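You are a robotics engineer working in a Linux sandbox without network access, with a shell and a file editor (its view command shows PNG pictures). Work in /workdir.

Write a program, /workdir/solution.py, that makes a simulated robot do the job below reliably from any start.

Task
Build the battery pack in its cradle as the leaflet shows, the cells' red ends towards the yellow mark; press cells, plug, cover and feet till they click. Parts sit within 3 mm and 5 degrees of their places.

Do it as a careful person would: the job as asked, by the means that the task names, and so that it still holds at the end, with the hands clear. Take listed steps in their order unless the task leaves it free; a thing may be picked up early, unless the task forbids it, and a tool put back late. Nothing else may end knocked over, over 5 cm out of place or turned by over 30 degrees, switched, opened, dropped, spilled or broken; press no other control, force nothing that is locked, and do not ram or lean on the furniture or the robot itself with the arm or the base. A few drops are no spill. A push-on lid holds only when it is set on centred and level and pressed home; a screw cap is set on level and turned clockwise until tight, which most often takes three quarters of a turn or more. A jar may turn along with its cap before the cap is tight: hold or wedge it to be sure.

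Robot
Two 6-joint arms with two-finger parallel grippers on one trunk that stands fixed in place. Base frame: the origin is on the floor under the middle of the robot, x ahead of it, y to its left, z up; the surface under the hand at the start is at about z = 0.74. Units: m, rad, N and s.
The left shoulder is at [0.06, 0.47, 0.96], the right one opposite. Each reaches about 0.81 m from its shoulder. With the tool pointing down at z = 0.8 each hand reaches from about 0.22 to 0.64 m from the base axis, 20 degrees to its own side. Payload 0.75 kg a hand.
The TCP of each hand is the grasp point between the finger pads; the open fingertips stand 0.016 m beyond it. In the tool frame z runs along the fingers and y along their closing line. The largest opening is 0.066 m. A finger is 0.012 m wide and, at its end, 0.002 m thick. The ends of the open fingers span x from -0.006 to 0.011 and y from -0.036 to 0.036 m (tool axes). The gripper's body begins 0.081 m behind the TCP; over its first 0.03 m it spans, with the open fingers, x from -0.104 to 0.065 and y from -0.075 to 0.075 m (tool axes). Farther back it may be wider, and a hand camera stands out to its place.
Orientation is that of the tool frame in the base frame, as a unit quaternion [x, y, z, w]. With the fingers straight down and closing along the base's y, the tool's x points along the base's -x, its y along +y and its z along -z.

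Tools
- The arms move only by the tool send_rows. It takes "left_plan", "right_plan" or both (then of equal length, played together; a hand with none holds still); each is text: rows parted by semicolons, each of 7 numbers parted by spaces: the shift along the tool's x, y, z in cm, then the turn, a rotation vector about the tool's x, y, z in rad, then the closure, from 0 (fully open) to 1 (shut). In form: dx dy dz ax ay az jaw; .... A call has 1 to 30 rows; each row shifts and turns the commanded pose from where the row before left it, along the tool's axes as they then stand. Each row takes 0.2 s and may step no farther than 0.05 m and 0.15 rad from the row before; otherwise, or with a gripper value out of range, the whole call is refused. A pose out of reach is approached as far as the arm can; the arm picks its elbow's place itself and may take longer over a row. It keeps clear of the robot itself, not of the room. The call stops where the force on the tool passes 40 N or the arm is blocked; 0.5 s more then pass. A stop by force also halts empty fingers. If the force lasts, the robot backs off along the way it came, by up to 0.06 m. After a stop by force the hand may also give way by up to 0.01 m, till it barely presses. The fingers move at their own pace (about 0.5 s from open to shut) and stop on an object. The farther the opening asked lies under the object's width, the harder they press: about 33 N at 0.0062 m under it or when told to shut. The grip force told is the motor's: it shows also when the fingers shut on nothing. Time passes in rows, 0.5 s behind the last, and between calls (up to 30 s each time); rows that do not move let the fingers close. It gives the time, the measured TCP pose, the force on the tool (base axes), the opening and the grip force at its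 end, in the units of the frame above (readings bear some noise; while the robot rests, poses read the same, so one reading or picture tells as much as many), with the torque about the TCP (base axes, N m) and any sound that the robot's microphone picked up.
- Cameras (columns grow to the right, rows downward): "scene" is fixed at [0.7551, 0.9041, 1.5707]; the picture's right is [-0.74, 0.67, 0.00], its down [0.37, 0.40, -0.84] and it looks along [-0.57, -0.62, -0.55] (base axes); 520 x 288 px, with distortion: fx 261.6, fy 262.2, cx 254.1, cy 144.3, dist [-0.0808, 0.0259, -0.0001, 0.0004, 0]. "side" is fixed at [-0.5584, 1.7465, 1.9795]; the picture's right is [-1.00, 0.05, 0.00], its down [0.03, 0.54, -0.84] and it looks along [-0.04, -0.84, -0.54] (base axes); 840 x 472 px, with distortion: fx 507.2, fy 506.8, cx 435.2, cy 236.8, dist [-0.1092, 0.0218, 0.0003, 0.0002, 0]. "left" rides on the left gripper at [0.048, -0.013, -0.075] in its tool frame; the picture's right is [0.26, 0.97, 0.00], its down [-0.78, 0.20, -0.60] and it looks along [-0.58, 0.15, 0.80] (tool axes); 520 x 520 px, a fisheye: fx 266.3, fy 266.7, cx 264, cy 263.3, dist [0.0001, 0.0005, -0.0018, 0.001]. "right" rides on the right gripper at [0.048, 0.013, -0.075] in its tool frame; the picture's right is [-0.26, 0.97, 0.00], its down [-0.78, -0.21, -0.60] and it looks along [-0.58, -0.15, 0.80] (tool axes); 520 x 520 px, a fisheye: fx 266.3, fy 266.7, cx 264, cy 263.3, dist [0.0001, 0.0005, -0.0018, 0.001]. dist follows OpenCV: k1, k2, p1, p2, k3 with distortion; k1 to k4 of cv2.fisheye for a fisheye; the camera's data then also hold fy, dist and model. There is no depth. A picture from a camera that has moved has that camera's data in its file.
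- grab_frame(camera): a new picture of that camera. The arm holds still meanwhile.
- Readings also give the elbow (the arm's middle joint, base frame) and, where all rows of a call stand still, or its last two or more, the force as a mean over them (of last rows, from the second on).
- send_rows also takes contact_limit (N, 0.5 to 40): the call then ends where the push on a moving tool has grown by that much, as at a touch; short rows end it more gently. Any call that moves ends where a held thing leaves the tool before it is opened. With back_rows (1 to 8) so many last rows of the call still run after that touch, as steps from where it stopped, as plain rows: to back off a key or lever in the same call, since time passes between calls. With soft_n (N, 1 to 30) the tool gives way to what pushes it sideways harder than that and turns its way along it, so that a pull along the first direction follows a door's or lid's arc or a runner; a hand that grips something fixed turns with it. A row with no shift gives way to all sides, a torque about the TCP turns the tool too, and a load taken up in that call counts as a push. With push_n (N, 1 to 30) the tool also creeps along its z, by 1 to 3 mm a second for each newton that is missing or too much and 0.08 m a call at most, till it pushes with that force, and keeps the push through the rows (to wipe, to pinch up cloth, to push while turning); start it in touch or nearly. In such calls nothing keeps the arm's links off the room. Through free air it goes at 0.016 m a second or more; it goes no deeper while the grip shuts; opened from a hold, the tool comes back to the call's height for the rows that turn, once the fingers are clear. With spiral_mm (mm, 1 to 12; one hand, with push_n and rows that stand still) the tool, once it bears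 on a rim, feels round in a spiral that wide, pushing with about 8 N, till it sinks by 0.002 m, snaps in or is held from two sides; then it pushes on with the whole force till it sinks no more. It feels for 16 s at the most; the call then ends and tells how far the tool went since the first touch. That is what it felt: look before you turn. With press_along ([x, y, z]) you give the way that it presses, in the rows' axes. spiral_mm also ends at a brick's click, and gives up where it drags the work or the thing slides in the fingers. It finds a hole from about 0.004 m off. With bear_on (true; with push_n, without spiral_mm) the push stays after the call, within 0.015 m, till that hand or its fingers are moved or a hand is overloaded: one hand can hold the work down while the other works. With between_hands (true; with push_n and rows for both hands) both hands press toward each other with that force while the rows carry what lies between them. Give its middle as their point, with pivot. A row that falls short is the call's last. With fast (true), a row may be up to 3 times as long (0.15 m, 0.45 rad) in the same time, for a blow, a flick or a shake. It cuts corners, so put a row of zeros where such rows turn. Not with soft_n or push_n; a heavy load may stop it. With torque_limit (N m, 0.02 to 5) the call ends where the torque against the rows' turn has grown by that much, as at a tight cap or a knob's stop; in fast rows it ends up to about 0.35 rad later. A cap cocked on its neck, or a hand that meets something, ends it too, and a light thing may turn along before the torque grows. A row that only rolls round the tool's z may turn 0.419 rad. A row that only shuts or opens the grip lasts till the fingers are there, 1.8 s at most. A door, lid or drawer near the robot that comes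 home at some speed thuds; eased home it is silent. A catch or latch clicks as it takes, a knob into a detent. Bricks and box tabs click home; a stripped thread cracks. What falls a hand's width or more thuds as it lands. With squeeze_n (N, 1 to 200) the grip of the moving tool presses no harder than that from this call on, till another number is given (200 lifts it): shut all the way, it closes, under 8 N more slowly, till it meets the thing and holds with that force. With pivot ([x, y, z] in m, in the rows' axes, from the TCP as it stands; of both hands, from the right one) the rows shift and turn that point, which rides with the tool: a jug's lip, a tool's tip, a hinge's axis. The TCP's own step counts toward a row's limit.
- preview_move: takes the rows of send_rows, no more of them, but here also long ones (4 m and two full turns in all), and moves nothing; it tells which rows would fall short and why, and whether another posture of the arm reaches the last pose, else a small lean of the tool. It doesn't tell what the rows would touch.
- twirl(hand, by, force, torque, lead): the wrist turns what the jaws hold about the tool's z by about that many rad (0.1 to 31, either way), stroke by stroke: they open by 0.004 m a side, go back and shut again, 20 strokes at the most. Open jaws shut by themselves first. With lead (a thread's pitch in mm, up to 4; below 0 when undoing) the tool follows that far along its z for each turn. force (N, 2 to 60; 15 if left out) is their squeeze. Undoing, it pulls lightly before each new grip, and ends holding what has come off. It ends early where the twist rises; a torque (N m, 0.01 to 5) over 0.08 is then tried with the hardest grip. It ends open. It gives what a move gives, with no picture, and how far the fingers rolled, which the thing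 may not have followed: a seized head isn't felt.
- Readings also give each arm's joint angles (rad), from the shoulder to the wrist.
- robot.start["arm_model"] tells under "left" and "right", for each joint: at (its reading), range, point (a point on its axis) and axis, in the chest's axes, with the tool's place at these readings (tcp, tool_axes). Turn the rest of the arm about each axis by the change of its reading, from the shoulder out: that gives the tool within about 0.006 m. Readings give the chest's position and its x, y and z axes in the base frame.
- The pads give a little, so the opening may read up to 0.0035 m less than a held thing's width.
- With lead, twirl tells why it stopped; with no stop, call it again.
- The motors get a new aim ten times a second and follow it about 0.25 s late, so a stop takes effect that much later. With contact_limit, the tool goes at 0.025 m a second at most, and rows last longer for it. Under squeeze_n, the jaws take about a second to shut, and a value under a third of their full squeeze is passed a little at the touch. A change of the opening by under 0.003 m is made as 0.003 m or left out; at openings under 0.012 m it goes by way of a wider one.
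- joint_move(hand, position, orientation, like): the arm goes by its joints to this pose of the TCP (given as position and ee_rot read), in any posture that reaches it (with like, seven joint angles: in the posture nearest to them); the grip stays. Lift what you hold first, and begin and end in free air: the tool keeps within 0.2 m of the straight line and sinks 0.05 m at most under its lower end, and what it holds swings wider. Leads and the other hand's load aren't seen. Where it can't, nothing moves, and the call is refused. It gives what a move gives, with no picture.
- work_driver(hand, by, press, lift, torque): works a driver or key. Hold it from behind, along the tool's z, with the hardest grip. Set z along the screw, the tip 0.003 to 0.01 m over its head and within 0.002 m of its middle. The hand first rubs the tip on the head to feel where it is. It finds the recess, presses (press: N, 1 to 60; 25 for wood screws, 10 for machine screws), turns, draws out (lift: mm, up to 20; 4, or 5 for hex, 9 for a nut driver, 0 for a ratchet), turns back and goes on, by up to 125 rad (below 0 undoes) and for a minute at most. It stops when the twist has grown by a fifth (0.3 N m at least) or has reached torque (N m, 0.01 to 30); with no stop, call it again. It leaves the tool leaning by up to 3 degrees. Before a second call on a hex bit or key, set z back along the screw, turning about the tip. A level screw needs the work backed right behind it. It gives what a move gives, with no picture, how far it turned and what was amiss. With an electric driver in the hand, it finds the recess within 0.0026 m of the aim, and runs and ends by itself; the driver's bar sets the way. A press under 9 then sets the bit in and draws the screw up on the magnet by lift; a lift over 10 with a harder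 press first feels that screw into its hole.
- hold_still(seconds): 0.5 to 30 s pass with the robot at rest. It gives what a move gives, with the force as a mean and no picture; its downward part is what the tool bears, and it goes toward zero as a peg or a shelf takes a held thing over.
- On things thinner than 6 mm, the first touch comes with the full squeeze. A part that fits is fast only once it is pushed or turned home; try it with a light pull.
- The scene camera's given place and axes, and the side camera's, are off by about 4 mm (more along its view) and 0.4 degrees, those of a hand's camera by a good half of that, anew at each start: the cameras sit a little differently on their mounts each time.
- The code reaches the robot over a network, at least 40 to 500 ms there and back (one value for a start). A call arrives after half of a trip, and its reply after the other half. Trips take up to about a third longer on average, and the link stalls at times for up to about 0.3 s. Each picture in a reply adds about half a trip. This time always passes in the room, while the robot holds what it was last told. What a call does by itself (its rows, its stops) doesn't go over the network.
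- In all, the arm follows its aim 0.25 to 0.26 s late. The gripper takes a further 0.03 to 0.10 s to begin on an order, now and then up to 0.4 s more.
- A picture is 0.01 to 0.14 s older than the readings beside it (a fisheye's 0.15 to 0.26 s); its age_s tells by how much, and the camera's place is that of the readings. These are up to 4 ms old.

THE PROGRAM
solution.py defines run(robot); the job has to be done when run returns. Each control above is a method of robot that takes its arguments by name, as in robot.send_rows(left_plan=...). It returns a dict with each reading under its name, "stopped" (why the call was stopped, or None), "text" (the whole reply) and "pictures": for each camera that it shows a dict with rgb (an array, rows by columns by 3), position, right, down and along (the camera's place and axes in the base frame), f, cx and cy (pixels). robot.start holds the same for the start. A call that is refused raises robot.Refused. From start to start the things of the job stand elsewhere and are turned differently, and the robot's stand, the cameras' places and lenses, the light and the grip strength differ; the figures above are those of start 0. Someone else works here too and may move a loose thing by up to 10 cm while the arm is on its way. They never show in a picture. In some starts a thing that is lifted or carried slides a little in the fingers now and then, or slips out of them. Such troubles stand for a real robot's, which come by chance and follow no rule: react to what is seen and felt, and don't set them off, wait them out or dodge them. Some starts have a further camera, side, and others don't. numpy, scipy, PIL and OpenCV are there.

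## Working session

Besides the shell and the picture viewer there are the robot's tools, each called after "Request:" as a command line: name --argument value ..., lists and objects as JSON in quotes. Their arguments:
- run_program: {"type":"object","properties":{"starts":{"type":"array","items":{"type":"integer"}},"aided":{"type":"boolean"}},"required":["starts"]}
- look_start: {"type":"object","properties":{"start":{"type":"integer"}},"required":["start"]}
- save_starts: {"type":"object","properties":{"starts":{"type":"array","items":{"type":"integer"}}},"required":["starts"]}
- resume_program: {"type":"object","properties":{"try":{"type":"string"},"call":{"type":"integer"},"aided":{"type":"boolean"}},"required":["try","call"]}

Start 0 reads:
t: 0.0
left_position: [0.2886, 0.0295, 1.0777]
left_ee_rot: [0.0, 1.0, 0.006, -0.003]
left_wrist_force: [1.7, -0.5, 1.1]
left_wrist_torque: [0.02, 0.0, 0.02]
left_gripper_width: 0.066
left_grasp_force: 0.0
left_joint angles: [1.093, 0.592, 0.0, 0.634, 0.0, 1.93, 1.091]
left_elbow: [0.1599, 0.2779, 1.1761]
right_position: [0.421, -0.3057, 1.0109]
right_ee_rot: [-0.001, 1.0, -0.003, -0.005]
right_wrist_force: [-0.1, -0.6, -0.7]
right_wrist_torque: [0.01, -0.02, 0.03]
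right_gripper_width: 0.066
right_grasp_force: 0.0
right_joint angles: [0.428, 0.141, 0.0, 1.555, 0.0, 1.456, 0.424]
right_elbow: [0.152, -0.428, 1.2492]
chest position: [-0.0001, 0.0001, 0.9601]
chest axes: [[1.0, 0.0, 0.0], [0.0, 1.0, 0.0], [0.0, 0.0, 1.0]]
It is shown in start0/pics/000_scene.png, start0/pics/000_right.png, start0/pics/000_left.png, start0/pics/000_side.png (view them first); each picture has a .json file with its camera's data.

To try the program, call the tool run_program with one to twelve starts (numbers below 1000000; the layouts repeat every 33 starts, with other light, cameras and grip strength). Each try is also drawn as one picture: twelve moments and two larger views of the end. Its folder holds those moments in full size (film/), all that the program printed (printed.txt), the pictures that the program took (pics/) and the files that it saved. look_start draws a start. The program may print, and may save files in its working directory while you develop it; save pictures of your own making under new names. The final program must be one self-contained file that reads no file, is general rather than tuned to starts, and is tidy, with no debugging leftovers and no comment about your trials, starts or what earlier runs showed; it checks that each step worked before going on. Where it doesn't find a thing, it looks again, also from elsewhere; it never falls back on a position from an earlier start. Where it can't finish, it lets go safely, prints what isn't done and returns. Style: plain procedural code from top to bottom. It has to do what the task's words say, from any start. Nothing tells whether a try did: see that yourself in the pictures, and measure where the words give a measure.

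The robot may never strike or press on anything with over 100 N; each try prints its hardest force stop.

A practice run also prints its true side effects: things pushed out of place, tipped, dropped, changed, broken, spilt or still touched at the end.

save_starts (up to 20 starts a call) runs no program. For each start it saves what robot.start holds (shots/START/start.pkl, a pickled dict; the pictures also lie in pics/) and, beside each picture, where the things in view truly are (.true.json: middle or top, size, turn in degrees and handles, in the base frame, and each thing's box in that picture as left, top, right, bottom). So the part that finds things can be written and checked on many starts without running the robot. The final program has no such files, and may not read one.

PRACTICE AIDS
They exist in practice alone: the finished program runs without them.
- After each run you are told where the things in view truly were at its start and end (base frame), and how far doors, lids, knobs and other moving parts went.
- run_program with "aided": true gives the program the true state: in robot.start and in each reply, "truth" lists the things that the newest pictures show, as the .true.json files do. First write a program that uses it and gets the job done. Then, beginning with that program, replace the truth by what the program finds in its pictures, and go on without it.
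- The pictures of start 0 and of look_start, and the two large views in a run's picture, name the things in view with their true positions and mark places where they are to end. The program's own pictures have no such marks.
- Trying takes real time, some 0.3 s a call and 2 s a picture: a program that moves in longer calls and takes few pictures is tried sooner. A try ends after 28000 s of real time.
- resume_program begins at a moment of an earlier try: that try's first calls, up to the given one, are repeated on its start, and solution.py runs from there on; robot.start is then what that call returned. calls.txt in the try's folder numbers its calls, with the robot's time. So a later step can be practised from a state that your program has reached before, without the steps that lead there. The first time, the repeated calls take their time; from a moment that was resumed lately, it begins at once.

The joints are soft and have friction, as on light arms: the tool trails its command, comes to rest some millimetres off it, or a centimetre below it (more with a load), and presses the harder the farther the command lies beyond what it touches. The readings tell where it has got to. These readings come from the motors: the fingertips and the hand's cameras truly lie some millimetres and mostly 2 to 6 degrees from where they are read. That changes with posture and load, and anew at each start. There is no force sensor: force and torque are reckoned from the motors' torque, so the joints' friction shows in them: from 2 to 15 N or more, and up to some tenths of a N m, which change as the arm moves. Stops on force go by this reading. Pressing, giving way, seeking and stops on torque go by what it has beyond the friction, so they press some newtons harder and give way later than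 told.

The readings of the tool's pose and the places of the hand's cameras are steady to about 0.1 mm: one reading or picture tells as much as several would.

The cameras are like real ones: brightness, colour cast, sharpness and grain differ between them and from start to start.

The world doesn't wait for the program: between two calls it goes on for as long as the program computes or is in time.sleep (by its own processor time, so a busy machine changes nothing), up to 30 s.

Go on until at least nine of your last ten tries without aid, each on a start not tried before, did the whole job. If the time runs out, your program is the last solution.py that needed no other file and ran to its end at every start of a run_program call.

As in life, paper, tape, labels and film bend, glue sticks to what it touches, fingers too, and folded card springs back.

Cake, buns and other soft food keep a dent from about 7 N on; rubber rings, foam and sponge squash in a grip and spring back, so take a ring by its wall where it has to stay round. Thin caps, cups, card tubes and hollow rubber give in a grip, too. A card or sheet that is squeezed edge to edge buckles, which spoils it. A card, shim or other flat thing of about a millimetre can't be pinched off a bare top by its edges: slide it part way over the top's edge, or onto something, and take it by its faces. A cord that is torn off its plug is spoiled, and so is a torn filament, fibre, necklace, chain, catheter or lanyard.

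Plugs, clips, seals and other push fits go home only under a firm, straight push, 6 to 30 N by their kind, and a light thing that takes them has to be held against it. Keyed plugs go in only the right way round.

```bash
cd /workdir; ls -laR . | head -50; nproc; free -g; python3 -c "import cv2, scipy, numpy; print(cv2.__version__, scipy.__version__, numpy.__version__)"; python3 --version
```

```text
.:
total 16
drwxr-xr-x  4 agent agent 4096 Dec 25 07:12 .
drwxr-xr-x 22 root  root  4096 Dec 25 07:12 ..
drwxr-xr-x  2 agent agent 4096 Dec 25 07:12 pics
drwxr-xr-x  3 agent agent 4096 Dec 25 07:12 start0

./pics:
total 8
drwxr-xr-x 2 agent agent 4096 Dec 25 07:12 .
drwxr-xr-x 4 agent agent 4096 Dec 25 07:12 ..

./start0:
total 12
drwxr-xr-x 3 agent agent 4096 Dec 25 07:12 .
drwxr-xr-x 4 agent agent 4096 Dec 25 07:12 ..
drwxr-xr-x 2 agent agent 4096 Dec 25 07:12 pics

./start0/pics:
total 1560
drwxr-xr-x 2 agent agent   4096 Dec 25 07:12 .
drwxr-xr-x 3 agent agent   4096 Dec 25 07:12 ..
-rw-r--r-- 1 agent agent    272 Jan  1  1970 000_left.json
-rw-r--r-- 1 agent agent 429176 Jan  1  1970 000_left.png
-rw-r--r-- 1 agent agent    275 Jan  1  1970 000_right.json
-rw-r--r-- 1 agent agent 319994 Jan  1  1970 000_right.png
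-rw-r--r-- 1 agent agent    276 Jan  1  1970 000_scene.json
-rw-r--r-- 1 agent agent 263090 Jan  1  1970 000_scene.png
-rw-r--r-- 1 agent agent    276 Jan  1  1970 000_side.json
-rw-r--r-- 1 agent agent 549847 Jan  1  1970 000_side.png
2
               total        used        free      shared  buff/cache   available
Mem:               3           0           3           0           0           3
Swap:              0           0           0
4.12.0 1.16.1 2.3.5
Python 3.13.15
```

View /workdir/start0/pics/000_scene.png

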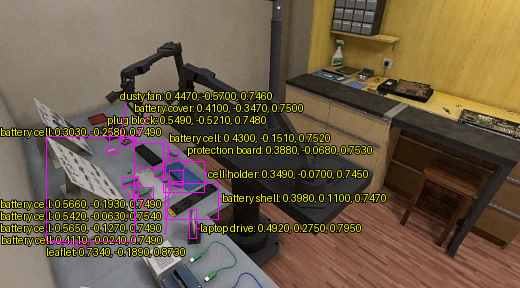

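View /workdir/start0/pics/000_right.png

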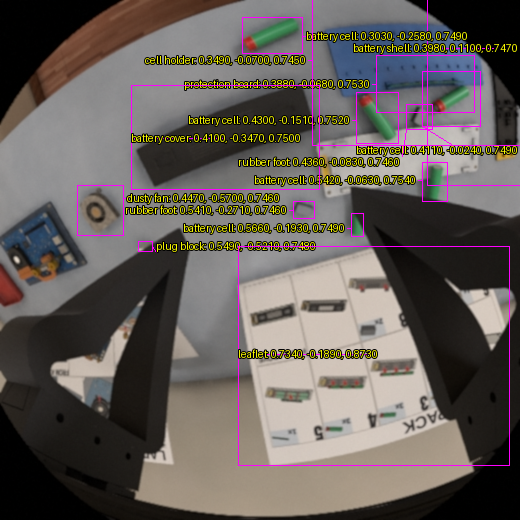

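View /workdir/start0/pics/000_left.png

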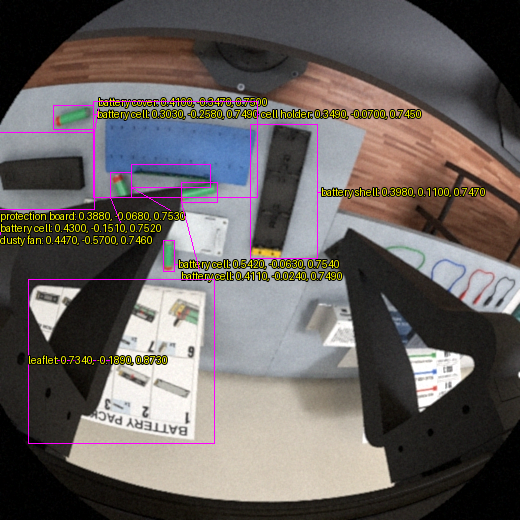

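View /workdir/start0/pics/000_side.png

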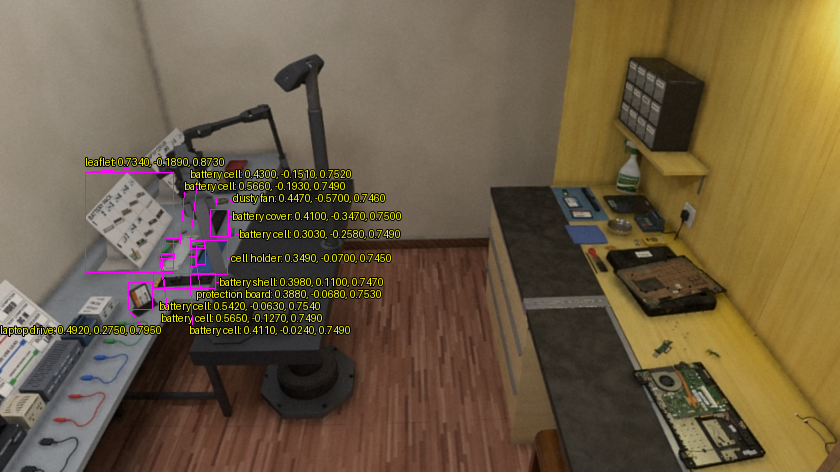

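Request:
save_starts --starts '[0,1,2,3,4,5,6,7,8,9,10,11]'

```text
shots/0: start.pkl, pics/000_scene.true.json, pics/000_right.true.json, pics/000_left.true.json, pics/000_side.true.json
shots/1: start.pkl, pics/000_scene.true.json, pics/000_right.true.json, pics/000_left.true.json, pics/000_side.true.json
shots/2: start.pkl, pics/000_scene.true.json, pics/000_right.true.json, pics/000_left.true.json, pics/000_side.true.json
shots/3: start.pkl, pics/000_scene.true.json, pics/000_right.true.json, pics/000_left.true.json, pics/000_side.true.json
shots/4: start.pkl, pics/000_scene.true.json, pics/000_right.true.json, pics/000_left.true.json, pics/000_side.true.json
shots/5: start.pkl, pics/000_scene.true.json, pics/000_right.true.json, pics/000_left.true.json, pics/000_side.true.json
shots/6: start.pkl, pics/000_scene.true.json, pics/000_right.true.json, pics/000_left.true.json, pics/000_side.true.json
shots/7: start.pkl, pics/000_scene.true.json, pics/000_right.true.json, pics/000_left.true.json, pics/000_side.true.json
shots/8: start.pkl, pics/000_scene.true.json, pics/000_right.true.json, pics/000_left.true.json, pics/000_side.true.json
shots/9: start.pkl, pics/000_scene.true.json, pics/000_right.true.json, pics/000_left.true.json, pics/000_side.true.json
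shots/10: start.pkl, pics/000_scene.true.json, pics/000_right.true.json, pics/000_left.true.json, pics/000_side.true.json
shots/11: start.pkl, pics/000_scene.true.json, pics/000_right.true.json, pics/000_left.true.json, pics/000_side.true.json
```

```bash
cd /workdir; cat start0/pics/*.json; ls -R shots | head -40
```

```text
{"position": [0.2414, 0.0164, 1.1524], "right": [-0.253, 0.9674, 0.0142], "down": [0.7806, 0.1954, 0.5938], "along": [0.5717, 0.1613, -0.8044], "f": 266.3, "cx": 264.0, "cy": 263.3, "fy": 266.7, "dist": [0.0001, 0.0005, -0.0018, 0.001], "model": "fisheye", "age_s": 0.202}{"position": [0.3754, -0.2926, 1.0858], "right": [0.2571, 0.9663, -0.0082], "down": [0.782, -0.2031, 0.5892], "along": [0.5677, -0.1579, -0.8079], "f": 266.3, "cx": 264.0, "cy": 263.3, "fy": 266.7, "dist": [0.0001, 0.0005, -0.0018, 0.001], "model": "fisheye", "age_s": 0.242}{"position": [0.7551, 0.9041, 1.5707], "right": [-0.7385, 0.6742, 0.0], "down": [0.3677, 0.4027, -0.8382], "along": [-0.5652, -0.619, -0.5453], "f": 261.6, "cx": 254.1, "cy": 144.3, "fy": 262.2, "dist": [-0.0808, 0.0259, -0.0001, 0.0004, 0], "model": "radial", "age_s": 0.114}{"position": [-0.5584, 1.7465, 1.9795], "right": [-0.9989, 0.0467, 0.0], "down": [0.0252, 0.5397, -0.8415], "along": [-0.0393, -0.8406, -0.5403], "f": 507.2, "cx": 435.2, "cy": 236.8, "fy": 506.8, "dist": [-0.1092, 0.0218, 0.0003, 0.0002, 0], "model": "radial", "age_s": 0.09}shots:
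0
1
10
11
2
3
4
5
6
7
8
9

shots/0:
pics
start.pkl

shots/0/pics:
000_left.json
000_left.png
000_left.true.json
000_right.json
000_right.png
000_right.true.json
000_scene.json
000_scene.png
000_scene.true.json
000_side.json
000_side.png
000_side.true.json

shots/1:
pics
start.pkl

shots/1/pics:
000_left.json
000_left.png
000_left.true.json
```

```bash
cd /workdir; cat shots/0/pics/000_right.true.json; echo; cat shots/0/pics/000_left.true.json; echo; python3 -c "
import pickle
d=pickle.load(open('shots/0/start.pkl','rb'))
for k,v in d.items():
    if k!='pictures': print(k,':',v)
for k,v in d['pictures'].items():
    print(k,{a:(b if a!='rgb' else b.shape) for a,b in v.items()})
"
```

```text
{"time_s": 0.0, "things": [{"name": "battery shell", "centre": [0.398, 0.11, 0.747], "size": [0.238, 0.058, 0.015], "yaw": 3.0, "tilt": 0, "foot_top_z": [0.74, 0.755], "box": [427, -9, 559, 185]}, {"name": "protection board", "centre": [0.388, -0.068, 0.753], "size": [0.124, 0.004, 0.018], "yaw": -88.0, "tilt": 0, "foot_top_z": [0.744, 0.762], "box": [376, 55, 474, 112]}, {"name": "battery cell", "centre": [0.566, -0.193, 0.749], "size": [0.065, 0.018, 0.018], "yaw": 171.0, "tilt": 0, "foot_top_z": [0.74, 0.758], "box": [351, 213, 363, 236]}, {"name": "battery cell", "centre": [0.542, -0.063, 0.754], "size": [0.065, 0.018, 0.018], "yaw": -2.0, "tilt": 8, "foot_top_z": [0.74, 0.767], "box": [422, 162, 447, 201]}, {"name": "battery cell", "centre": [0.565, -0.127, 0.749], "size": [0.065, 0.018, 0.018], "yaw": -102.0, "tilt": 125, "foot_top_z": [0.737, 0.762]}, {"name": "battery cell", "centre": [0.43, -0.151, 0.752], "size": [0.065, 0.018, 0.018], "yaw": -153.0, "tilt": 87, "foot_top_z": [0.739, 0.765], "box": [356, 92, 398, 143]}, {"name": "battery cell", "centre": [0.303, -0.258, 0.749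], "size": [0.065, 0.018, 0.018], "yaw": -77.0, "tilt": 0, "foot_top_z": [0.74, 0.758], "box": [242, 17, 302, 53]}, {"name": "battery cell", "centre": [0.411, -0.024, 0.749], "size": [0.065, 0.018, 0.018], "yaw": -66.0, "tilt": 136, "foot_top_z": [0.736, 0.762], "box": [422, 71, 480, 126]}, {"name": "plug block", "centre": [0.549, -0.521, 0.748], "size": [0.016, 0.04, 0.02], "yaw": -95.0, "tilt": 90, "foot_top_z": [0.74, 0.756], "box": [138, 241, 152, 251]}, {"name": "battery cover", "centre": [0.41, -0.347, 0.75], "size": [0.22, 0.058, 0.021], "yaw": -86.0, "tilt": 0, "foot_top_z": [0.74, 0.761], "box": [131, 85, 319, 189]}, {"name": "rubber foot", "centre": [0.436, -0.083, 0.746], "size": [0.024, 0.014, 0.012], "yaw": -33.0, "tilt": 0, "foot_top_z": [0.74, 0.752], "box": [406, 104, 432, 129]}, {"name": "rubber foot", "centre": [0.541, -0.271, 0.746], "size": [0.024, 0.014, 0.012], "yaw": -122.0, "tilt": 0, "foot_top_z": [0.74, 0.752], "box": [293, 201, 314, 218]}, {"name": "cell holder", "centre": [0.349, -0.07, 0.745], "size": [0.244, 0.092, 0.01], "yaw": -88.0, "tilt": 0, "foot_top_z": [0.74, 0.75], "box": [312, -19, 521, 145]}, {"name": "leaflet", "centre": [0.734, -0.189, 0.873], "size": [0.42, 0.193, 0.265], "yaw": -87.0, "tilt": 0, "foot_top_z": [0.74, 1.005], "box": [238, 246, 509, 465]}, {"name": "dusty fan", "centre": [0.447, -0.57, 0.746], "size": [0.054, 0.058, 0.012], "yaw": -78.0, "tilt": 0, "foot_top_z": [0.74, 0.752], "box": [77, 185, 123, 235]}, {"name": "laptop drive", "centre": [0.492, 0.275, 0.795], "size": [0.07, 0.007, 0.1], "yaw": -125.0, "tilt": 0, "foot_top_z": [0.745, 0.845]}]}
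{"time_s": 0.0, "things": [{"name": "battery shell", "centre": [0.398, 0.11, 0.747], "size": [0.238, 0.058, 0.015], "yaw": 3.0, "tilt": 0, "foot_top_z": [0.74, 0.755], "box": [250, 124, 317, 258]}, {"name": "protection board", "centre": [0.388, -0.068, 0.753], "size": [0.124, 0.004, 0.018], "yaw": -88.0, "tilt": 0, "foot_top_z": [0.744, 0.762], "box": [131, 164, 210, 187]}, {"name": "battery cell", "centre": [0.566, -0.193, 0.749], "size": [0.065, 0.018, 0.018], "yaw": 171.0, "tilt": 0, "foot_top_z": [0.74, 0.758]}, {"name": "battery cell", "centre": [0.542, -0.063, 0.754], "size": [0.065, 0.018, 0.018], "yaw": -2.0, "tilt": 8, "foot_top_z": [0.74, 0.767], "box": [163, 240, 174, 271]}, {"name": "battery cell", "centre": [0.565, -0.127, 0.749], "size": [0.065, 0.018, 0.018], "yaw": -102.0, "tilt": 125, "foot_top_z": [0.737, 0.762]}, {"name": "battery cell", "centre": [0.43, -0.151, 0.752], "size": [0.065, 0.018, 0.018], "yaw": -153.0, "tilt": 87, "foot_top_z": [0.739, 0.765], "box": [110, 172, 131, 197]}, {"name": "battery cell", "centre": [0.303, -0.258, 0.749], "size": [0.065, 0.018, 0.018], "yaw": -77.0, "tilt": 0, "foot_top_z": [0.74, 0.758], "box": [53, 105, 93, 129]}, {"name": "battery cell", "centre": [0.411, -0.024, 0.749], "size": [0.065, 0.018, 0.018], "yaw": -66.0, "tilt": 136, "foot_top_z": [0.736, 0.762], "box": [181, 182, 217, 202]}, {"name": "plug block", "centre": [0.549, -0.521, 0.748], "size": [0.016, 0.04, 0.02], "yaw": -95.0, "tilt": 90, "foot_top_z": [0.74, 0.756]}, {"name": "battery cover", "centre": [0.41, -0.347, 0.75], "size": [0.22, 0.058, 0.021], "yaw": -86.0, "tilt": 0, "foot_top_z": [0.74, 0.761], "box": [-9, 132, 94, 209]}, {"name": "rubber foot", "centre": [0.436, -0.083, 0.746], "size": [0.024, 0.014, 0.012], "yaw": -33.0, "tilt": 0, "foot_top_z":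 [0.74, 0.752]}, {"name": "rubber foot", "centre": [0.541, -0.271, 0.746], "size": [0.024, 0.014, 0.012], "yaw": -122.0, "tilt": 0, "foot_top_z": [0.74, 0.752]}, {"name": "cell holder", "centre": [0.349, -0.07, 0.745], "size": [0.244, 0.092, 0.01], "yaw": -88.0, "tilt": 0, "foot_top_z": [0.74, 0.75], "box": [93, 101, 257, 197]}, {"name": "leaflet", "centre": [0.734, -0.189, 0.873], "size": [0.42, 0.193, 0.265], "yaw": -87.0, "tilt": 0, "foot_top_z": [0.74, 1.005], "box": [28, 279, 214, 443]}, {"name": "dusty fan", "centre": [0.447, -0.57, 0.746], "size": [0.054, 0.058, 0.012], "yaw": -78.0, "tilt": 0, "foot_top_z": [0.74, 0.752], "box": [-34, 166, -6, 204]}, {"name": "laptop drive", "centre": [0.492, 0.275, 0.795], "size": [0.07, 0.007, 0.1], "yaw": -125.0, "tilt": 0, "foot_top_z": [0.745, 0.845]}]}
stopped : None
text : t: 0.0
left_position: [0.2886, 0.0295, 1.0777]
left_ee_rot: [0.0, 1.0, 0.006, -0.003]
left_wrist_force: [1.7, -0.5, 1.1]
left_wrist_torque: [0.02, 0.0, 0.02]
left_gripper_width: 0.066
left_grasp_force: 0.0
left_joint angles: [1.093, 0.592, 0.0, 0.634, 0.0, 1.93, 1.091]
left_elbow: [0.1599, 0.2779, 1.1761]
right_position: [0.421, -0.3057, 1.0109]
right_ee_rot: [-0.001, 1.0, -0.003, -0.005]
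right_wrist_force: [-0.1, -0.6, -0.7]
right_wrist_torque: [0.01, -0.02, 0.03]
right_gripper_width: 0.066
right_grasp_force: 0.0
right_joint angles: [0.428, 0.141, 0.0, 1.555, 0.0, 1.456, 0.424]
right_elbow: [0.152, -0.428, 1.2492]
chest position: [-0.0001, 0.0001, 0.9601]
chest axes: [[1.0, 0.0, 0.0], [0.0, 1.0, 0.0], [0.0, 0.0, 1.0]]
t : 0.0
left_position : [0.2886, 0.0295, 1.0777]
left_ee_rot : [0.0, 1.0, 0.006, -0.003]
left_wrist_force : [1.7, -0.5, 1.1]
left_wrist_torque : [0.02, 0.0, 0.02]
left_gripper_width : 0.066
left_grasp_force : 0.0
left_joint angles : [1.093, 0.592, 0.0, 0.634, 0.0, 1.93, 1.091]
left_elbow : [0.1599, 0.2779, 1.1761]
right_position : [0.421, -0.3057, 1.0109]
right_ee_rot : [-0.001, 1.0, -0.003, -0.005]
right_wrist_force : [-0.1, -0.6, -0.7]
right_wrist_torque : [0.01, -0.02, 0.03]
right_gripper_width : 0.066
right_grasp_force : 0.0
right_joint angles : [0.428, 0.141, 0.0, 1.555, 0.0, 1.456, 0.424]
right_elbow : [0.152, -0.428, 1.2492]
chest position : [-0.0001, 0.0001, 0.9601]
chest axes : [[1.0, 0.0, 0.0], [0.0, 1.0, 0.0], [0.0, 0.0, 1.0]]
arm_model : {'left': {'at': [1.09188, 0.59219, 0.0, 0.63321, 0.00035, 1.93121, 1.09031], 'range': [[-3.05433, 3.05433], [-1.81514, 1.22173], [0.0, 0.0], [0.03491, 3.10669], [-3.05433, 3.05433], [-1.8326, 2.19911], [-3.05433, 3.05433]], 'point': [[0.06, 0.47, -0.0481], [0.06, 0.47, 0.0], [0.06, 0.47, 0.0], [0.1599, 0.2776, 0.2157], [0.2467, 0.1105, 0.2834], [0.29, 0.027, 0.3173], [0.2893, 0.0284, 0.2126]], 'axis': [[0.0, 0.0, -1.0], [0.8875, 0.4609, 0.0], [0.0, 0.0, 0.0], [0.8875, 0.4609, 0.0], [-0.4336, 0.835, -0.3387], [0.8875, 0.4608, -0.0003], [0.0071, -0.013, 0.9999]], 'slides': [False, False, False, False, False, False, False], 'tcp': [0.2887, 0.0296, 0.1176], 'tool_axes': [[-1.0, 0.0008, 0.0063], [0.0008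, 0.9999, 0.013], [-0.0063, 0.013, -0.9999]]}, 'right': {'at': [0.42673, 0.1419, 0.0, 1.55561, 0.0, 1.45613, 0.42464], 'range': [[-3.05433, 3.05433], [-1.81514, 1.22173], [0.0, 0.0], [0.03491, 3.10669], [-3.05433, 3.05433], [-1.8326, 2.19911], [-3.05433, 3.05433]], 'point': [[0.06, -0.47, -0.048], [0.06, -0.47, 0.0], [0.06, -0.47, 0.0], [0.1523, -0.428, 0.2886], [0.3329, -0.3459, 0.2633], [0.4232, -0.3049, 0.2507], [0.422, -0.3054, 0.1459]], 'axis': [[0.0, 0.0, 1.0], [-0.4139, 0.9103, 0.0], [0.0, 0.0, 0.0], [-0.4139, 0.9103, 0.0], [0.903, 0.4106, -0.1263], [-0.4139, 0.9103, -0.0001], [-0.011, -0.0051, -0.9999]], 'slides': [False, False, False, False, False, False, False], 'tcp': [0.4211, -0.3059, 0.0509], 'tool_axes': [[-0.9999, -0.0013, 0.0102], [-0.0014, 1.0, -0.005], [-0.0102, -0.0051, -0.9999]]}}
scene {'position': array([0.7551, 0.9041, 1.5707]), 'right': array([-0.7385,  0.6742,  0.    ]), 'down': array([ 0.3677,  0.4027, -0.8382]), 'along': array([-0.5652, -0.619 , -0.5453]), 'f': 261.6, 'cx': 254.1, 'cy': 144.3, 'fy': 262.2, 'dist': array([-0.0808,  0.0259, -0.0001,  0.0004,  0.    ]), 'model': 'radial', 'age_s': 0.114, 'rgb': (288, 520, 3)}
right {'position': array([ 0.3754, -0.2926,  1.0858]), 'right': array([ 0.2571,  0.9663, -0.0082]), 'down': array([ 0.782 , -0.2031,  0.5892]), 'along': array([ 0.5677, -0.1579, -0.8079]), 'f': 266.3, 'cx': 264.0, 'cy': 263.3, 'fy': 266.7, 'dist': array([ 0.0001,  0.0005, -0.0018,  0.001 ]), 'model': 'fisheye', 'age_s': 0.242, 'rgb': (520, 520, 3)}
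left {'position': array([0.2414, 0.0164, 1.1524]), 'right': array([-0.253 ,  0.9674,  0.0142]), 'down': array([0.7806, 0.1954, 0.5938]), 'along': array([ 0.5717,  0.1613, -0.8044]), 'f': 266.3, 'cx': 264.0, 'cy': 263.3, 'fy': 266.7, 'dist': array([ 0.0001,  0.0005, -0.0018,  0.001 ]), 'model': 'fisheye', 'age_s': 0.202, 'rgb': (520, 520, 3)}
side {'position': array([-0.5584,  1.7465,  1.9795]), 'right': array([-0.9989,  0.0467,  0.    ]), 'down': array([ 0.0252,  0.5397, -0.8415]), 'along': array([-0.0393, -0.8406, -0.5403]), 'f': 507.2, 'cx': 435.2, 'cy': 236.8, 'fy': 506.8, 'dist': array([-0.1092,  0.0218,  0.0003,  0.0002,  0.    ]), 'model': 'radial', 'age_s': 0.09, 'rgb': (472, 840, 3)}
```

```bash
cd /workdir; mkdir -p v; python3 -c "
import cv2,numpy as np
a=cv2.imread('shots/0/pics/000_right.png');b=cv2.imread('shots/0/pics/000_left.png')
cv2.imwrite('v/a.png',cv2.resize(np.hstack([a,b]),None,fx=1.8,fy=1.8,interpolation=cv2.INTER_CUBIC))
"
python3 - <<'E'
import json,glob
for s in range(12):
    d=json.load(open(f'/workdir/shots/{s}/pics/000_scene.true.json'))
    names={}
    for c in ['scene','left','right','side']:
        try: d=json.load(open(f'/workdir/shots/{s}/pics/000_{c}.true.json'))
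        except: continue
    print('--',s)
    for t in d['things']:
        print('  ',t['name'],t['centre'],t['size'],t['yaw'],t['tilt'],t['foot_top_z'], {k:v for k,v in t.items() if k not in ('name','centre','size','yaw','tilt','foot_top_z','box')})
    if s>3: break
E
```

```text
-- 0
   battery shell [0.398, 0.11, 0.747] [0.238, 0.058, 0.015] 3.0 0 [0.74, 0.755] {}
   protection board [0.388, -0.068, 0.753] [0.124, 0.004, 0.018] -88.0 0 [0.744, 0.762] {}
   battery cell [0.566, -0.193, 0.749] [0.065, 0.018, 0.018] 171.0 0 [0.74, 0.758] {}
   battery cell [0.542, -0.063, 0.754] [0.065, 0.018, 0.018] -2.0 8 [0.74, 0.767] {}
   battery cell [0.565, -0.127, 0.749] [0.065, 0.018, 0.018] -102.0 125 [0.737, 0.762] {}
   battery cell [0.43, -0.151, 0.752] [0.065, 0.018, 0.018] -153.0 87 [0.739, 0.765] {}
   battery cell [0.303, -0.258, 0.749] [0.065, 0.018, 0.018] -77.0 0 [0.74, 0.758] {}
   battery cell [0.411, -0.024, 0.749] [0.065, 0.018, 0.018] -66.0 136 [0.736, 0.762] {}
   plug block [0.549, -0.521, 0.748] [0.016, 0.04, 0.02] -95.0 90 [0.74, 0.756] {}
   battery cover [0.41, -0.347, 0.75] [0.22, 0.058, 0.021] -86.0 0 [0.74, 0.761] {}
   rubber foot [0.436, -0.083, 0.746] [0.024, 0.014, 0.012] -33.0 0 [0.74, 0.752] {}
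   rubber foot [0.541, -0.271, 0.746] [0.024, 0.014, 0.012] -122.0 0 [0.74, 0.752] {}
   cell holder [0.349, -0.07, 0.745] [0.244, 0.092, 0.01] -88.0 0 [0.74, 0.75] {}
   leaflet [0.734, -0.189, 0.873] [0.42, 0.193, 0.265] -87.0 0 [0.74, 1.005] {}
   dusty fan [0.447, -0.57, 0.746] [0.054, 0.058, 0.012] -78.0 0 [0.74, 0.752] {}
   laptop drive [0.492, 0.275, 0.795] [0.07, 0.007, 0.1] -125.0 0 [0.745, 0.845] {}
-- 1
   battery shell [0.51, 0.307, 0.747] [0.238, 0.058, 0.015] 8.0 0 [0.74, 0.755] {}
   protection board [0.389, 0.042, 0.753] [0.124, 0.004, 0.018] -89.0 0 [0.744, 0.762] {}
   battery cell [0.474, 0.083, 0.755] [0.065, 0.018, 0.018] 110.0 0 [0.746, 0.764] {}
   battery cell [0.34, 0.169, 0.752] [0.065, 0.018, 0.018] -127.0 7 [0.739, 0.765] {}
   battery cell [0.48, -0.012, 0.755] [0.065, 0.018, 0.018] -127.0 0 [0.746, 0.764] {}
   battery cell [0.546, 0.081, 0.753] [0.065, 0.018, 0.018] 151.0 8 [0.739, 0.767] {}
   battery cell [0.345, -0.312, 0.749] [0.065, 0.018, 0.018] -49.0 0 [0.74, 0.758] {}
   battery cell [0.344, -0.059, 0.753] [0.065, 0.018, 0.018] -179.0 0 [0.744, 0.762] {}
   plug block [0.665, -0.259, 0.748] [0.016, 0.04, 0.02] -136.0 90 [0.74, 0.756] {}
   battery cover [0.441, -0.163, 0.75] [0.22, 0.058, 0.021] -3.0 0 [0.74, 0.761] {}
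   rubber foot [0.429, -0.07, 0.746] [0.024, 0.014, 0.012] 1.0 0 [0.74, 0.752] {}
   rubber foot [0.584, -0.056, 0.746] [0.024, 0.014, 0.012] -75.0 0 [0.74, 0.752] {}
   cell holder [0.35, 0.041, 0.745] [0.244, 0.092, 0.01] -89.0 0 [0.74, 0.75] {}
   laptop drive [0.492, 0.425, 0.795] [0.07, 0.007, 0.1] -125.0 0 [0.745, 0.845] {}
   dusty fan [0.447, -0.42, 0.746] [0.054, 0.058, 0.012] -78.0 0 [0.74, 0.752] {}
   drive holder [0.492, 0.425, 0.753] [0.09, 0.048, 0.027] -125.0 0 [0.74, 0.767] {}
-- 2
   battery shell [0.458, 0.277, 0.747] [0.238, 0.058, 0.015] -162.0 0 [0.74, 0.755] {}
   protection board [0.363, 0.043, 0.753] [0.124, 0.004, 0.018] -88.0 0 [0.744, 0.762] {}
   battery cell [0.3, 0.252, 0.749] [0.065, 0.018, 0.018] -107.0 0 [0.74, 0.758] {}
   battery cell [0.305, 0.046, 0.753] [0.065, 0.018, 0.018] -161.0 2 [0.744, 0.762] {}
   battery cell [0.28, -0.267, 0.749] [0.065, 0.018, 0.018] -81.0 0 [0.74, 0.758] {}
   battery cell [0.432, 0.08, 0.753] [0.065, 0.018, 0.018] -168.0 7 [0.74, 0.766] {}
   battery cell [0.486, -0.013, 0.755] [0.065, 0.018, 0.018] 106.0 0 [0.746, 0.764] {}
   battery cell [0.548, 0.069, 0.753] [0.065, 0.018, 0.018] 138.0 9 [0.739, 0.766] {}
   plug block [0.48, -0.327, 0.748] [0.016, 0.04, 0.02] 129.0 90 [0.74, 0.756] {}
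   battery cover [0.43, -0.2, 0.75] [0.22, 0.058, 0.021] 10.0 0 [0.74, 0.761] {}
   rubber foot [0.362, -0.282, 0.746] [0.024, 0.014, 0.012] -141.0 0 [0.74, 0.752] {}
   rubber foot [0.577, -0.238, 0.746] [0.024, 0.014, 0.012] 159.0 0 [0.74, 0.752] {}
   cell holder [0.324, 0.041, 0.745] [0.244, 0.092, 0.01] -88.0 0 [0.74, 0.75] {}
   laptop drive [0.492, 0.425, 0.795] [0.07, 0.007, 0.1] -125.0 0 [0.745, 0.845] {}
   drive holder [0.492, 0.425, 0.753] [0.09, 0.048, 0.027] -125.0 0 [0.74, 0.767] {}
   dusty fan [0.447, -0.42, 0.746] [0.054, 0.058, 0.012] -78.0 0 [0.74, 0.752] {}
-- 3
   battery shell [0.492, 0.145, 0.747] [0.238, 0.058, 0.015] 15.0 0 [0.74, 0.755] {}
   protection board [0.409, -0.113, 0.753] [0.124, 0.004, 0.018] -93.0 0 [0.744, 0.762] {}
   battery cell [0.435, -0.135, 0.749] [0.065, 0.018, 0.018] -116.0 23 [0.737, 0.761] {}
   battery cell [0.552, 0.064, 0.749] [0.065, 0.018, 0.018] -180.0 172 [0.739, 0.759] {}
   battery cell [0.614, -0.102, 0.749] [0.065, 0.018, 0.018] -101.0 0 [0.74, 0.758] {}
   battery cell [0.376, 0.048, 0.749] [0.065, 0.018, 0.018] 0.0 0 [0.74, 0.758] {}
   battery cell [0.494, -0.071, 0.754] [0.065, 0.018, 0.018] 21.0 9 [0.739, 0.768] {}
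   battery cell [0.35, -0.013, 0.753] [0.065, 0.018, 0.018] -22.0 9 [0.743, 0.764] {}
   plug block [0.541, -0.405, 0.748] [0.016, 0.04, 0.02] 50.0 90 [0.74, 0.756] {}
   battery cover [0.455, -0.297, 0.75] [0.22, 0.058, 0.021] 0.0 0 [0.74, 0.761] {}
   rubber foot [0.674, -0.38, 0.746] [0.024, 0.014, 0.012] -89.0 0 [0.74, 0.752] {}
   rubber foot [0.363, -0.434, 0.746] [0.024, 0.014, 0.012] -162.0 0 [0.74, 0.752] {}
   cell holder [0.37, -0.111, 0.745] [0.244, 0.092, 0.01] -93.0 0 [0.74, 0.75] {}
   laptop drive [0.542, 0.275, 0.795] [0.07, 0.007, 0.1] -125.0 0 [0.745, 0.845] {}
   drive holder [0.542, 0.275, 0.753] [0.09, 0.048, 0.027] -125.0 0 [0.74, 0.767] {}
-- 4
   battery shell [0.443, 0.293, 0.747] [0.238, 0.058, 0.015] -8.0 0 [0.74, 0.755] {}
   protection board [0.367, 0.046, 0.753] [0.124, 0.004, 0.018] -91.0 0 [0.744, 0.762] {}
   battery cell [0.484, 0.117, 0.755] [0.065, 0.018, 0.018] 53.0 0 [0.746, 0.764] {}
   battery cell [0.415, 0.176, 0.749] [0.065, 0.018, 0.018] 114.0 0 [0.74, 0.758] {}
   battery cell [0.459, 0.009, 0.755] [0.065, 0.018, 0.018] 61.0 0 [0.746, 0.764] {}
   battery cell [0.298, 0.049, 0.753] [0.065, 0.018, 0.018] -151.0 20 [0.741, 0.765] {}
   battery cell [0.382, -0.304, 0.749] [0.065, 0.018, 0.018] -86.0 0 [0.74, 0.758] {}
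   battery cell [0.588, -0.002, 0.749] [0.065, 0.018, 0.018] 81.0 0 [0.74, 0.758] {}
   plug block [0.469, -0.253, 0.748] [0.016, 0.04, 0.02] 61.0 90 [0.74, 0.756] {}
   battery cover [0.398, -0.158, 0.75] [0.22, 0.058, 0.021] -2.0 0 [0.74, 0.761] {}
   rubber foot [0.578, -0.147, 0.746] [0.024, 0.014, 0.012] -71.0 0 [0.74, 0.752] {}
   rubber foot [0.598, -0.106, 0.746] [0.024, 0.014, 0.012] 21.0 0 [0.74, 0.752] {}
   cell holder [0.328, 0.047, 0.745] [0.244, 0.092, 0.01] -91.0 0 [0.74, 0.75] {}
   laptop drive [0.492, 0.425, 0.795] [0.07, 0.007, 0.1] -125.0 0 [0.745, 0.845] {}
   dusty fan [0.447, -0.42, 0.746] [0.054, 0.058, 0.012] -78.0 0 [0.74, 0.752] {}
   drive holder [0.492, 0.425, 0.753] [0.09, 0.048, 0.027] -125.0 0 [0.74, 0.767] {}
```

View /workdir/v/a.png

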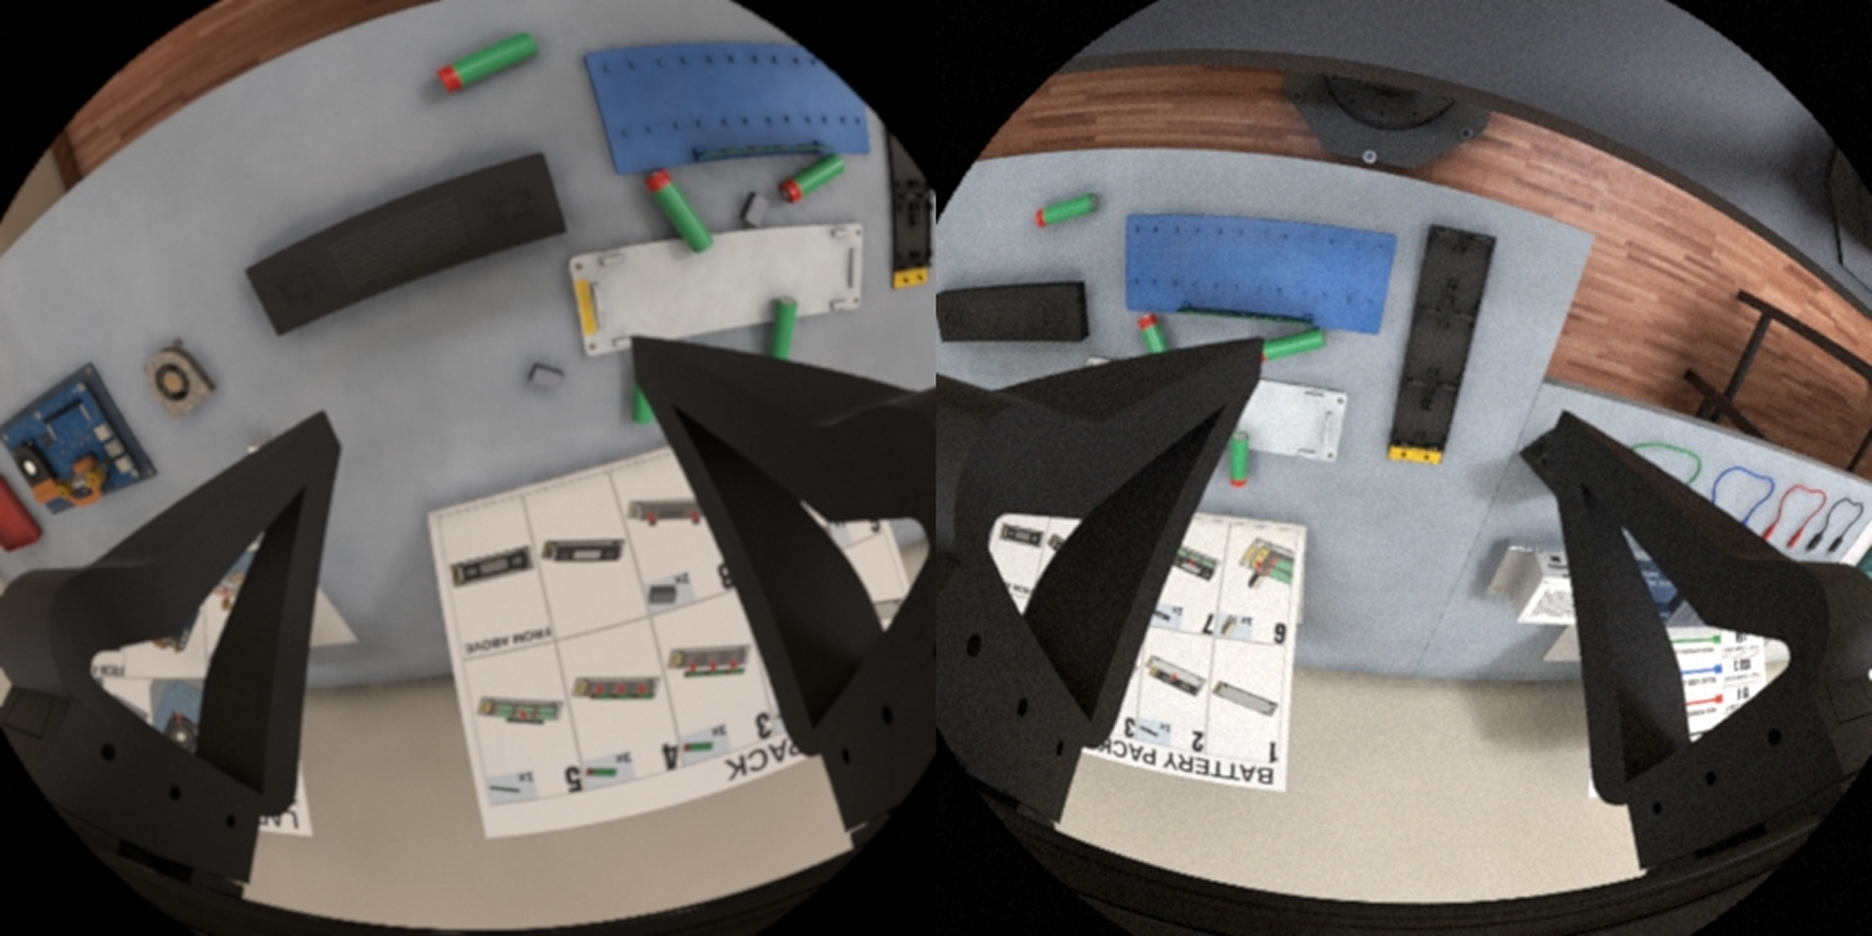

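Request:
look_start --start 1

```text
t: 0.0
left_position: [0.3239, 0.1441, 1.0521]
left_ee_rot: [0.0, 1.0, 0.004, -0.003]
left_wrist_force: [-0.5, -0.9, -0.4]
left_wrist_torque: [0.05, 0.04, -0.02]
left_gripper_width: 0.066
left_grasp_force: 0.0
left_joint angles: [0.89, 0.213, 0.0, 1.319, 0.0, 1.621, 0.888]
left_elbow: [0.1371, 0.375, 1.2408]
right_position: [0.3332, -0.1197, 1.0326]
right_ee_rot: [-0.001, 1.0, -0.004, -0.004]
right_wrist_force: [0.0, 0.1, 0.1]
right_wrist_torque: [0.0, -0.02, -0.03]
right_gripper_width: 0.066
right_grasp_force: 0.0
right_joint angles: [0.908, 0.304, 0.0, 1.253, 0.002, 1.597, 0.906]
right_elbow: [0.1499, -0.354, 1.228]
chest position: [0.0001, -0.0001, 0.9602]
chest axes: [[1.0, 0.0, 0.0], [0.0, 1.0, 0.0], [0.0, 0.0, 1.0]]
pictures: runs/002_start1/pics/000_scene.png, runs/002_start1/pics/000_right.png, runs/002_start1/pics/000_left.png, runs/002_start1/pics/000_side.png
```

```bash
cd /workdir; python3 -c "
import cv2,numpy as np
rows=[]
for s in [(1,2),(3,4)]:
    r=[]
    for k in s:
        for c in ['right','left']:
            r.append(cv2.imread(f'shots/{k}/pics/000_{c}.png'))
    rows.append(np.hstack(r))
cv2.imwrite('v/a.png',np.vstack(rows))
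"

```

```text
(no output)
```

View /workdir/v/a.png

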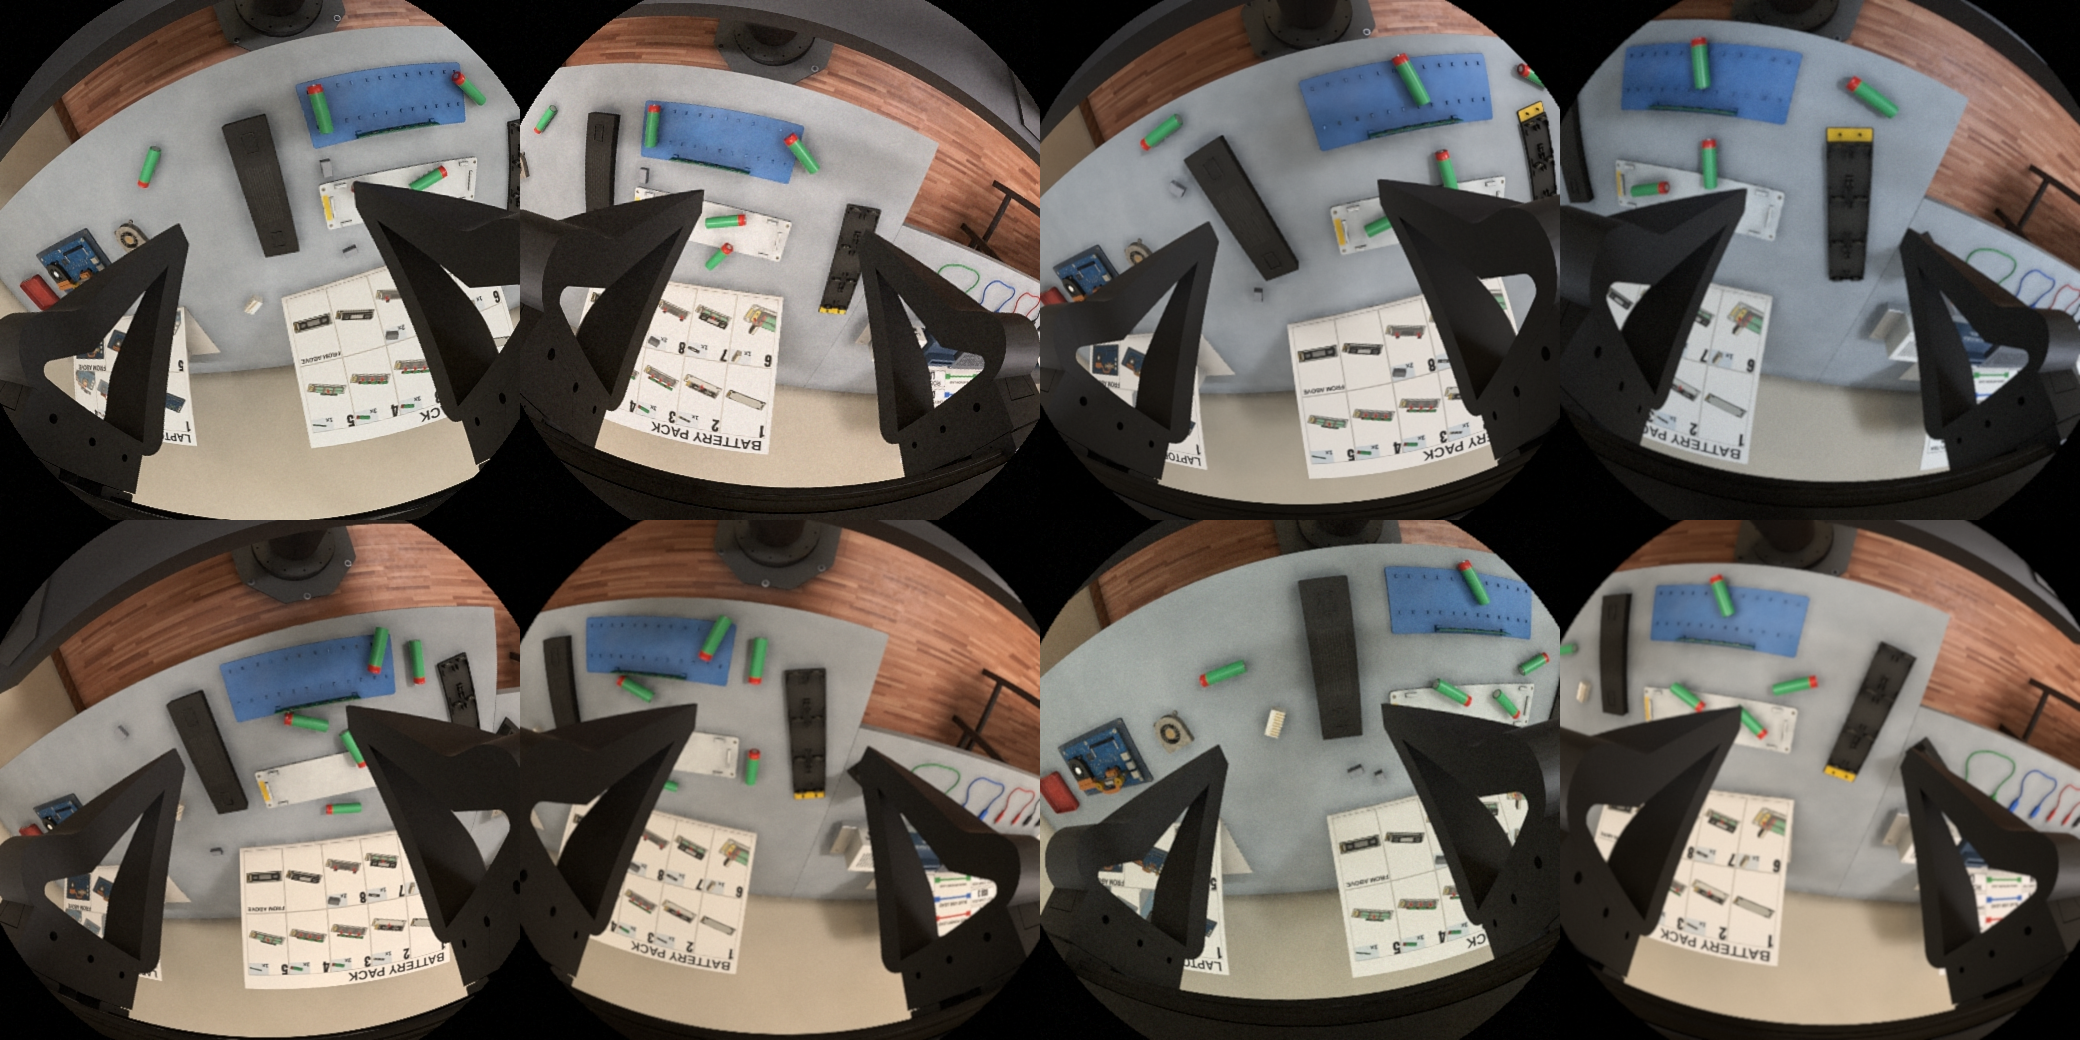

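Request:
save_starts --starts '[12,13,14,15,16,17,18,19,20,21,22,23,24,25,26,27,28,29,30,31]'

```text
shots/12: start.pkl, pics/000_scene.true.json, pics/000_right.true.json, pics/000_left.true.json, pics/000_side.true.json
shots/13: start.pkl, pics/000_scene.true.json, pics/000_right.true.json, pics/000_left.true.json, pics/000_side.true.json
shots/14: start.pkl, pics/000_scene.true.json, pics/000_right.true.json, pics/000_left.true.json, pics/000_side.true.json
shots/15: start.pkl, pics/000_scene.true.json, pics/000_right.true.json, pics/000_left.true.json, pics/000_side.true.json
shots/16: start.pkl, pics/000_scene.true.json, pics/000_right.true.json, pics/000_left.true.json, pics/000_side.true.json
shots/17: start.pkl, pics/000_scene.true.json, pics/000_right.true.json, pics/000_left.true.json, pics/000_side.true.json
shots/18: start.pkl, pics/000_scene.true.json, pics/000_right.true.json, pics/000_left.true.json, pics/000_side.true.json
shots/19: start.pkl, pics/000_scene.true.json, pics/000_right.true.json, pics/000_left.true.json, pics/000_side.true.json
shots/20: start.pkl, pics/000_scene.true.json, pics/000_right.true.json, pics/000_left.true.json, pics/000_side.true.json
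shots/21: start.pkl, pics/000_scene.true.json, pics/000_right.true.json, pics/000_left.true.json, pics/000_side.true.json
shots/22: start.pkl, pics/000_scene.true.json, pics/000_right.true.json, pics/000_left.true.json, pics/000_side.true.json
shots/23: start.pkl, pics/000_scene.true.json, pics/000_right.true.json, pics/000_left.true.json, pics/000_side.true.json
shots/24: start.pkl, pics/000_scene.true.json, pics/000_right.true.json, pics/000_left.true.json, pics/000_side.true.json
shots/25: start.pkl, pics/000_scene.true.json, pics/000_right.true.json, pics/000_left.true.json, pics/000_side.true.json
shots/26: start.pkl, pics/000_scene.true.json, pics/000_right.true.json, pics/000_left.true.json, pics/000_side.true.json
shots/27: start.pkl, pics/000_scene.true.json, pics/000_right.true.json, pics/000_left.true.json, pics/000_side.true.json
shots/28: start.pkl, pics/000_scene.true.json, pics/000_right.true.json, pics/000_left.true.json, pics/000_side.true.json
shots/29: start.pkl, pics/000_scene.true.json, pics/000_right.true.json, pics/000_left.true.json, pics/000_side.true.json
shots/30: start.pkl, pics/000_scene.true.json, pics/000_right.true.json, pics/000_left.true.json, pics/000_side.true.json
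shots/31: start.pkl, pics/000_scene.true.json, pics/000_right.true.json, pics/000_left.true.json, pics/000_side.true.json
```

Request:
save_starts --starts '[32,33,34]'

```text
shots/32: start.pkl, pics/000_scene.true.json, pics/000_right.true.json, pics/000_left.true.json, pics/000_side.true.json
shots/33: start.pkl, pics/000_scene.true.json, pics/000_right.true.json, pics/000_left.true.json, pics/000_side.true.json
shots/34: start.pkl, pics/000_scene.true.json, pics/000_right.true.json, pics/000_left.true.json, pics/000_side.true.json
```

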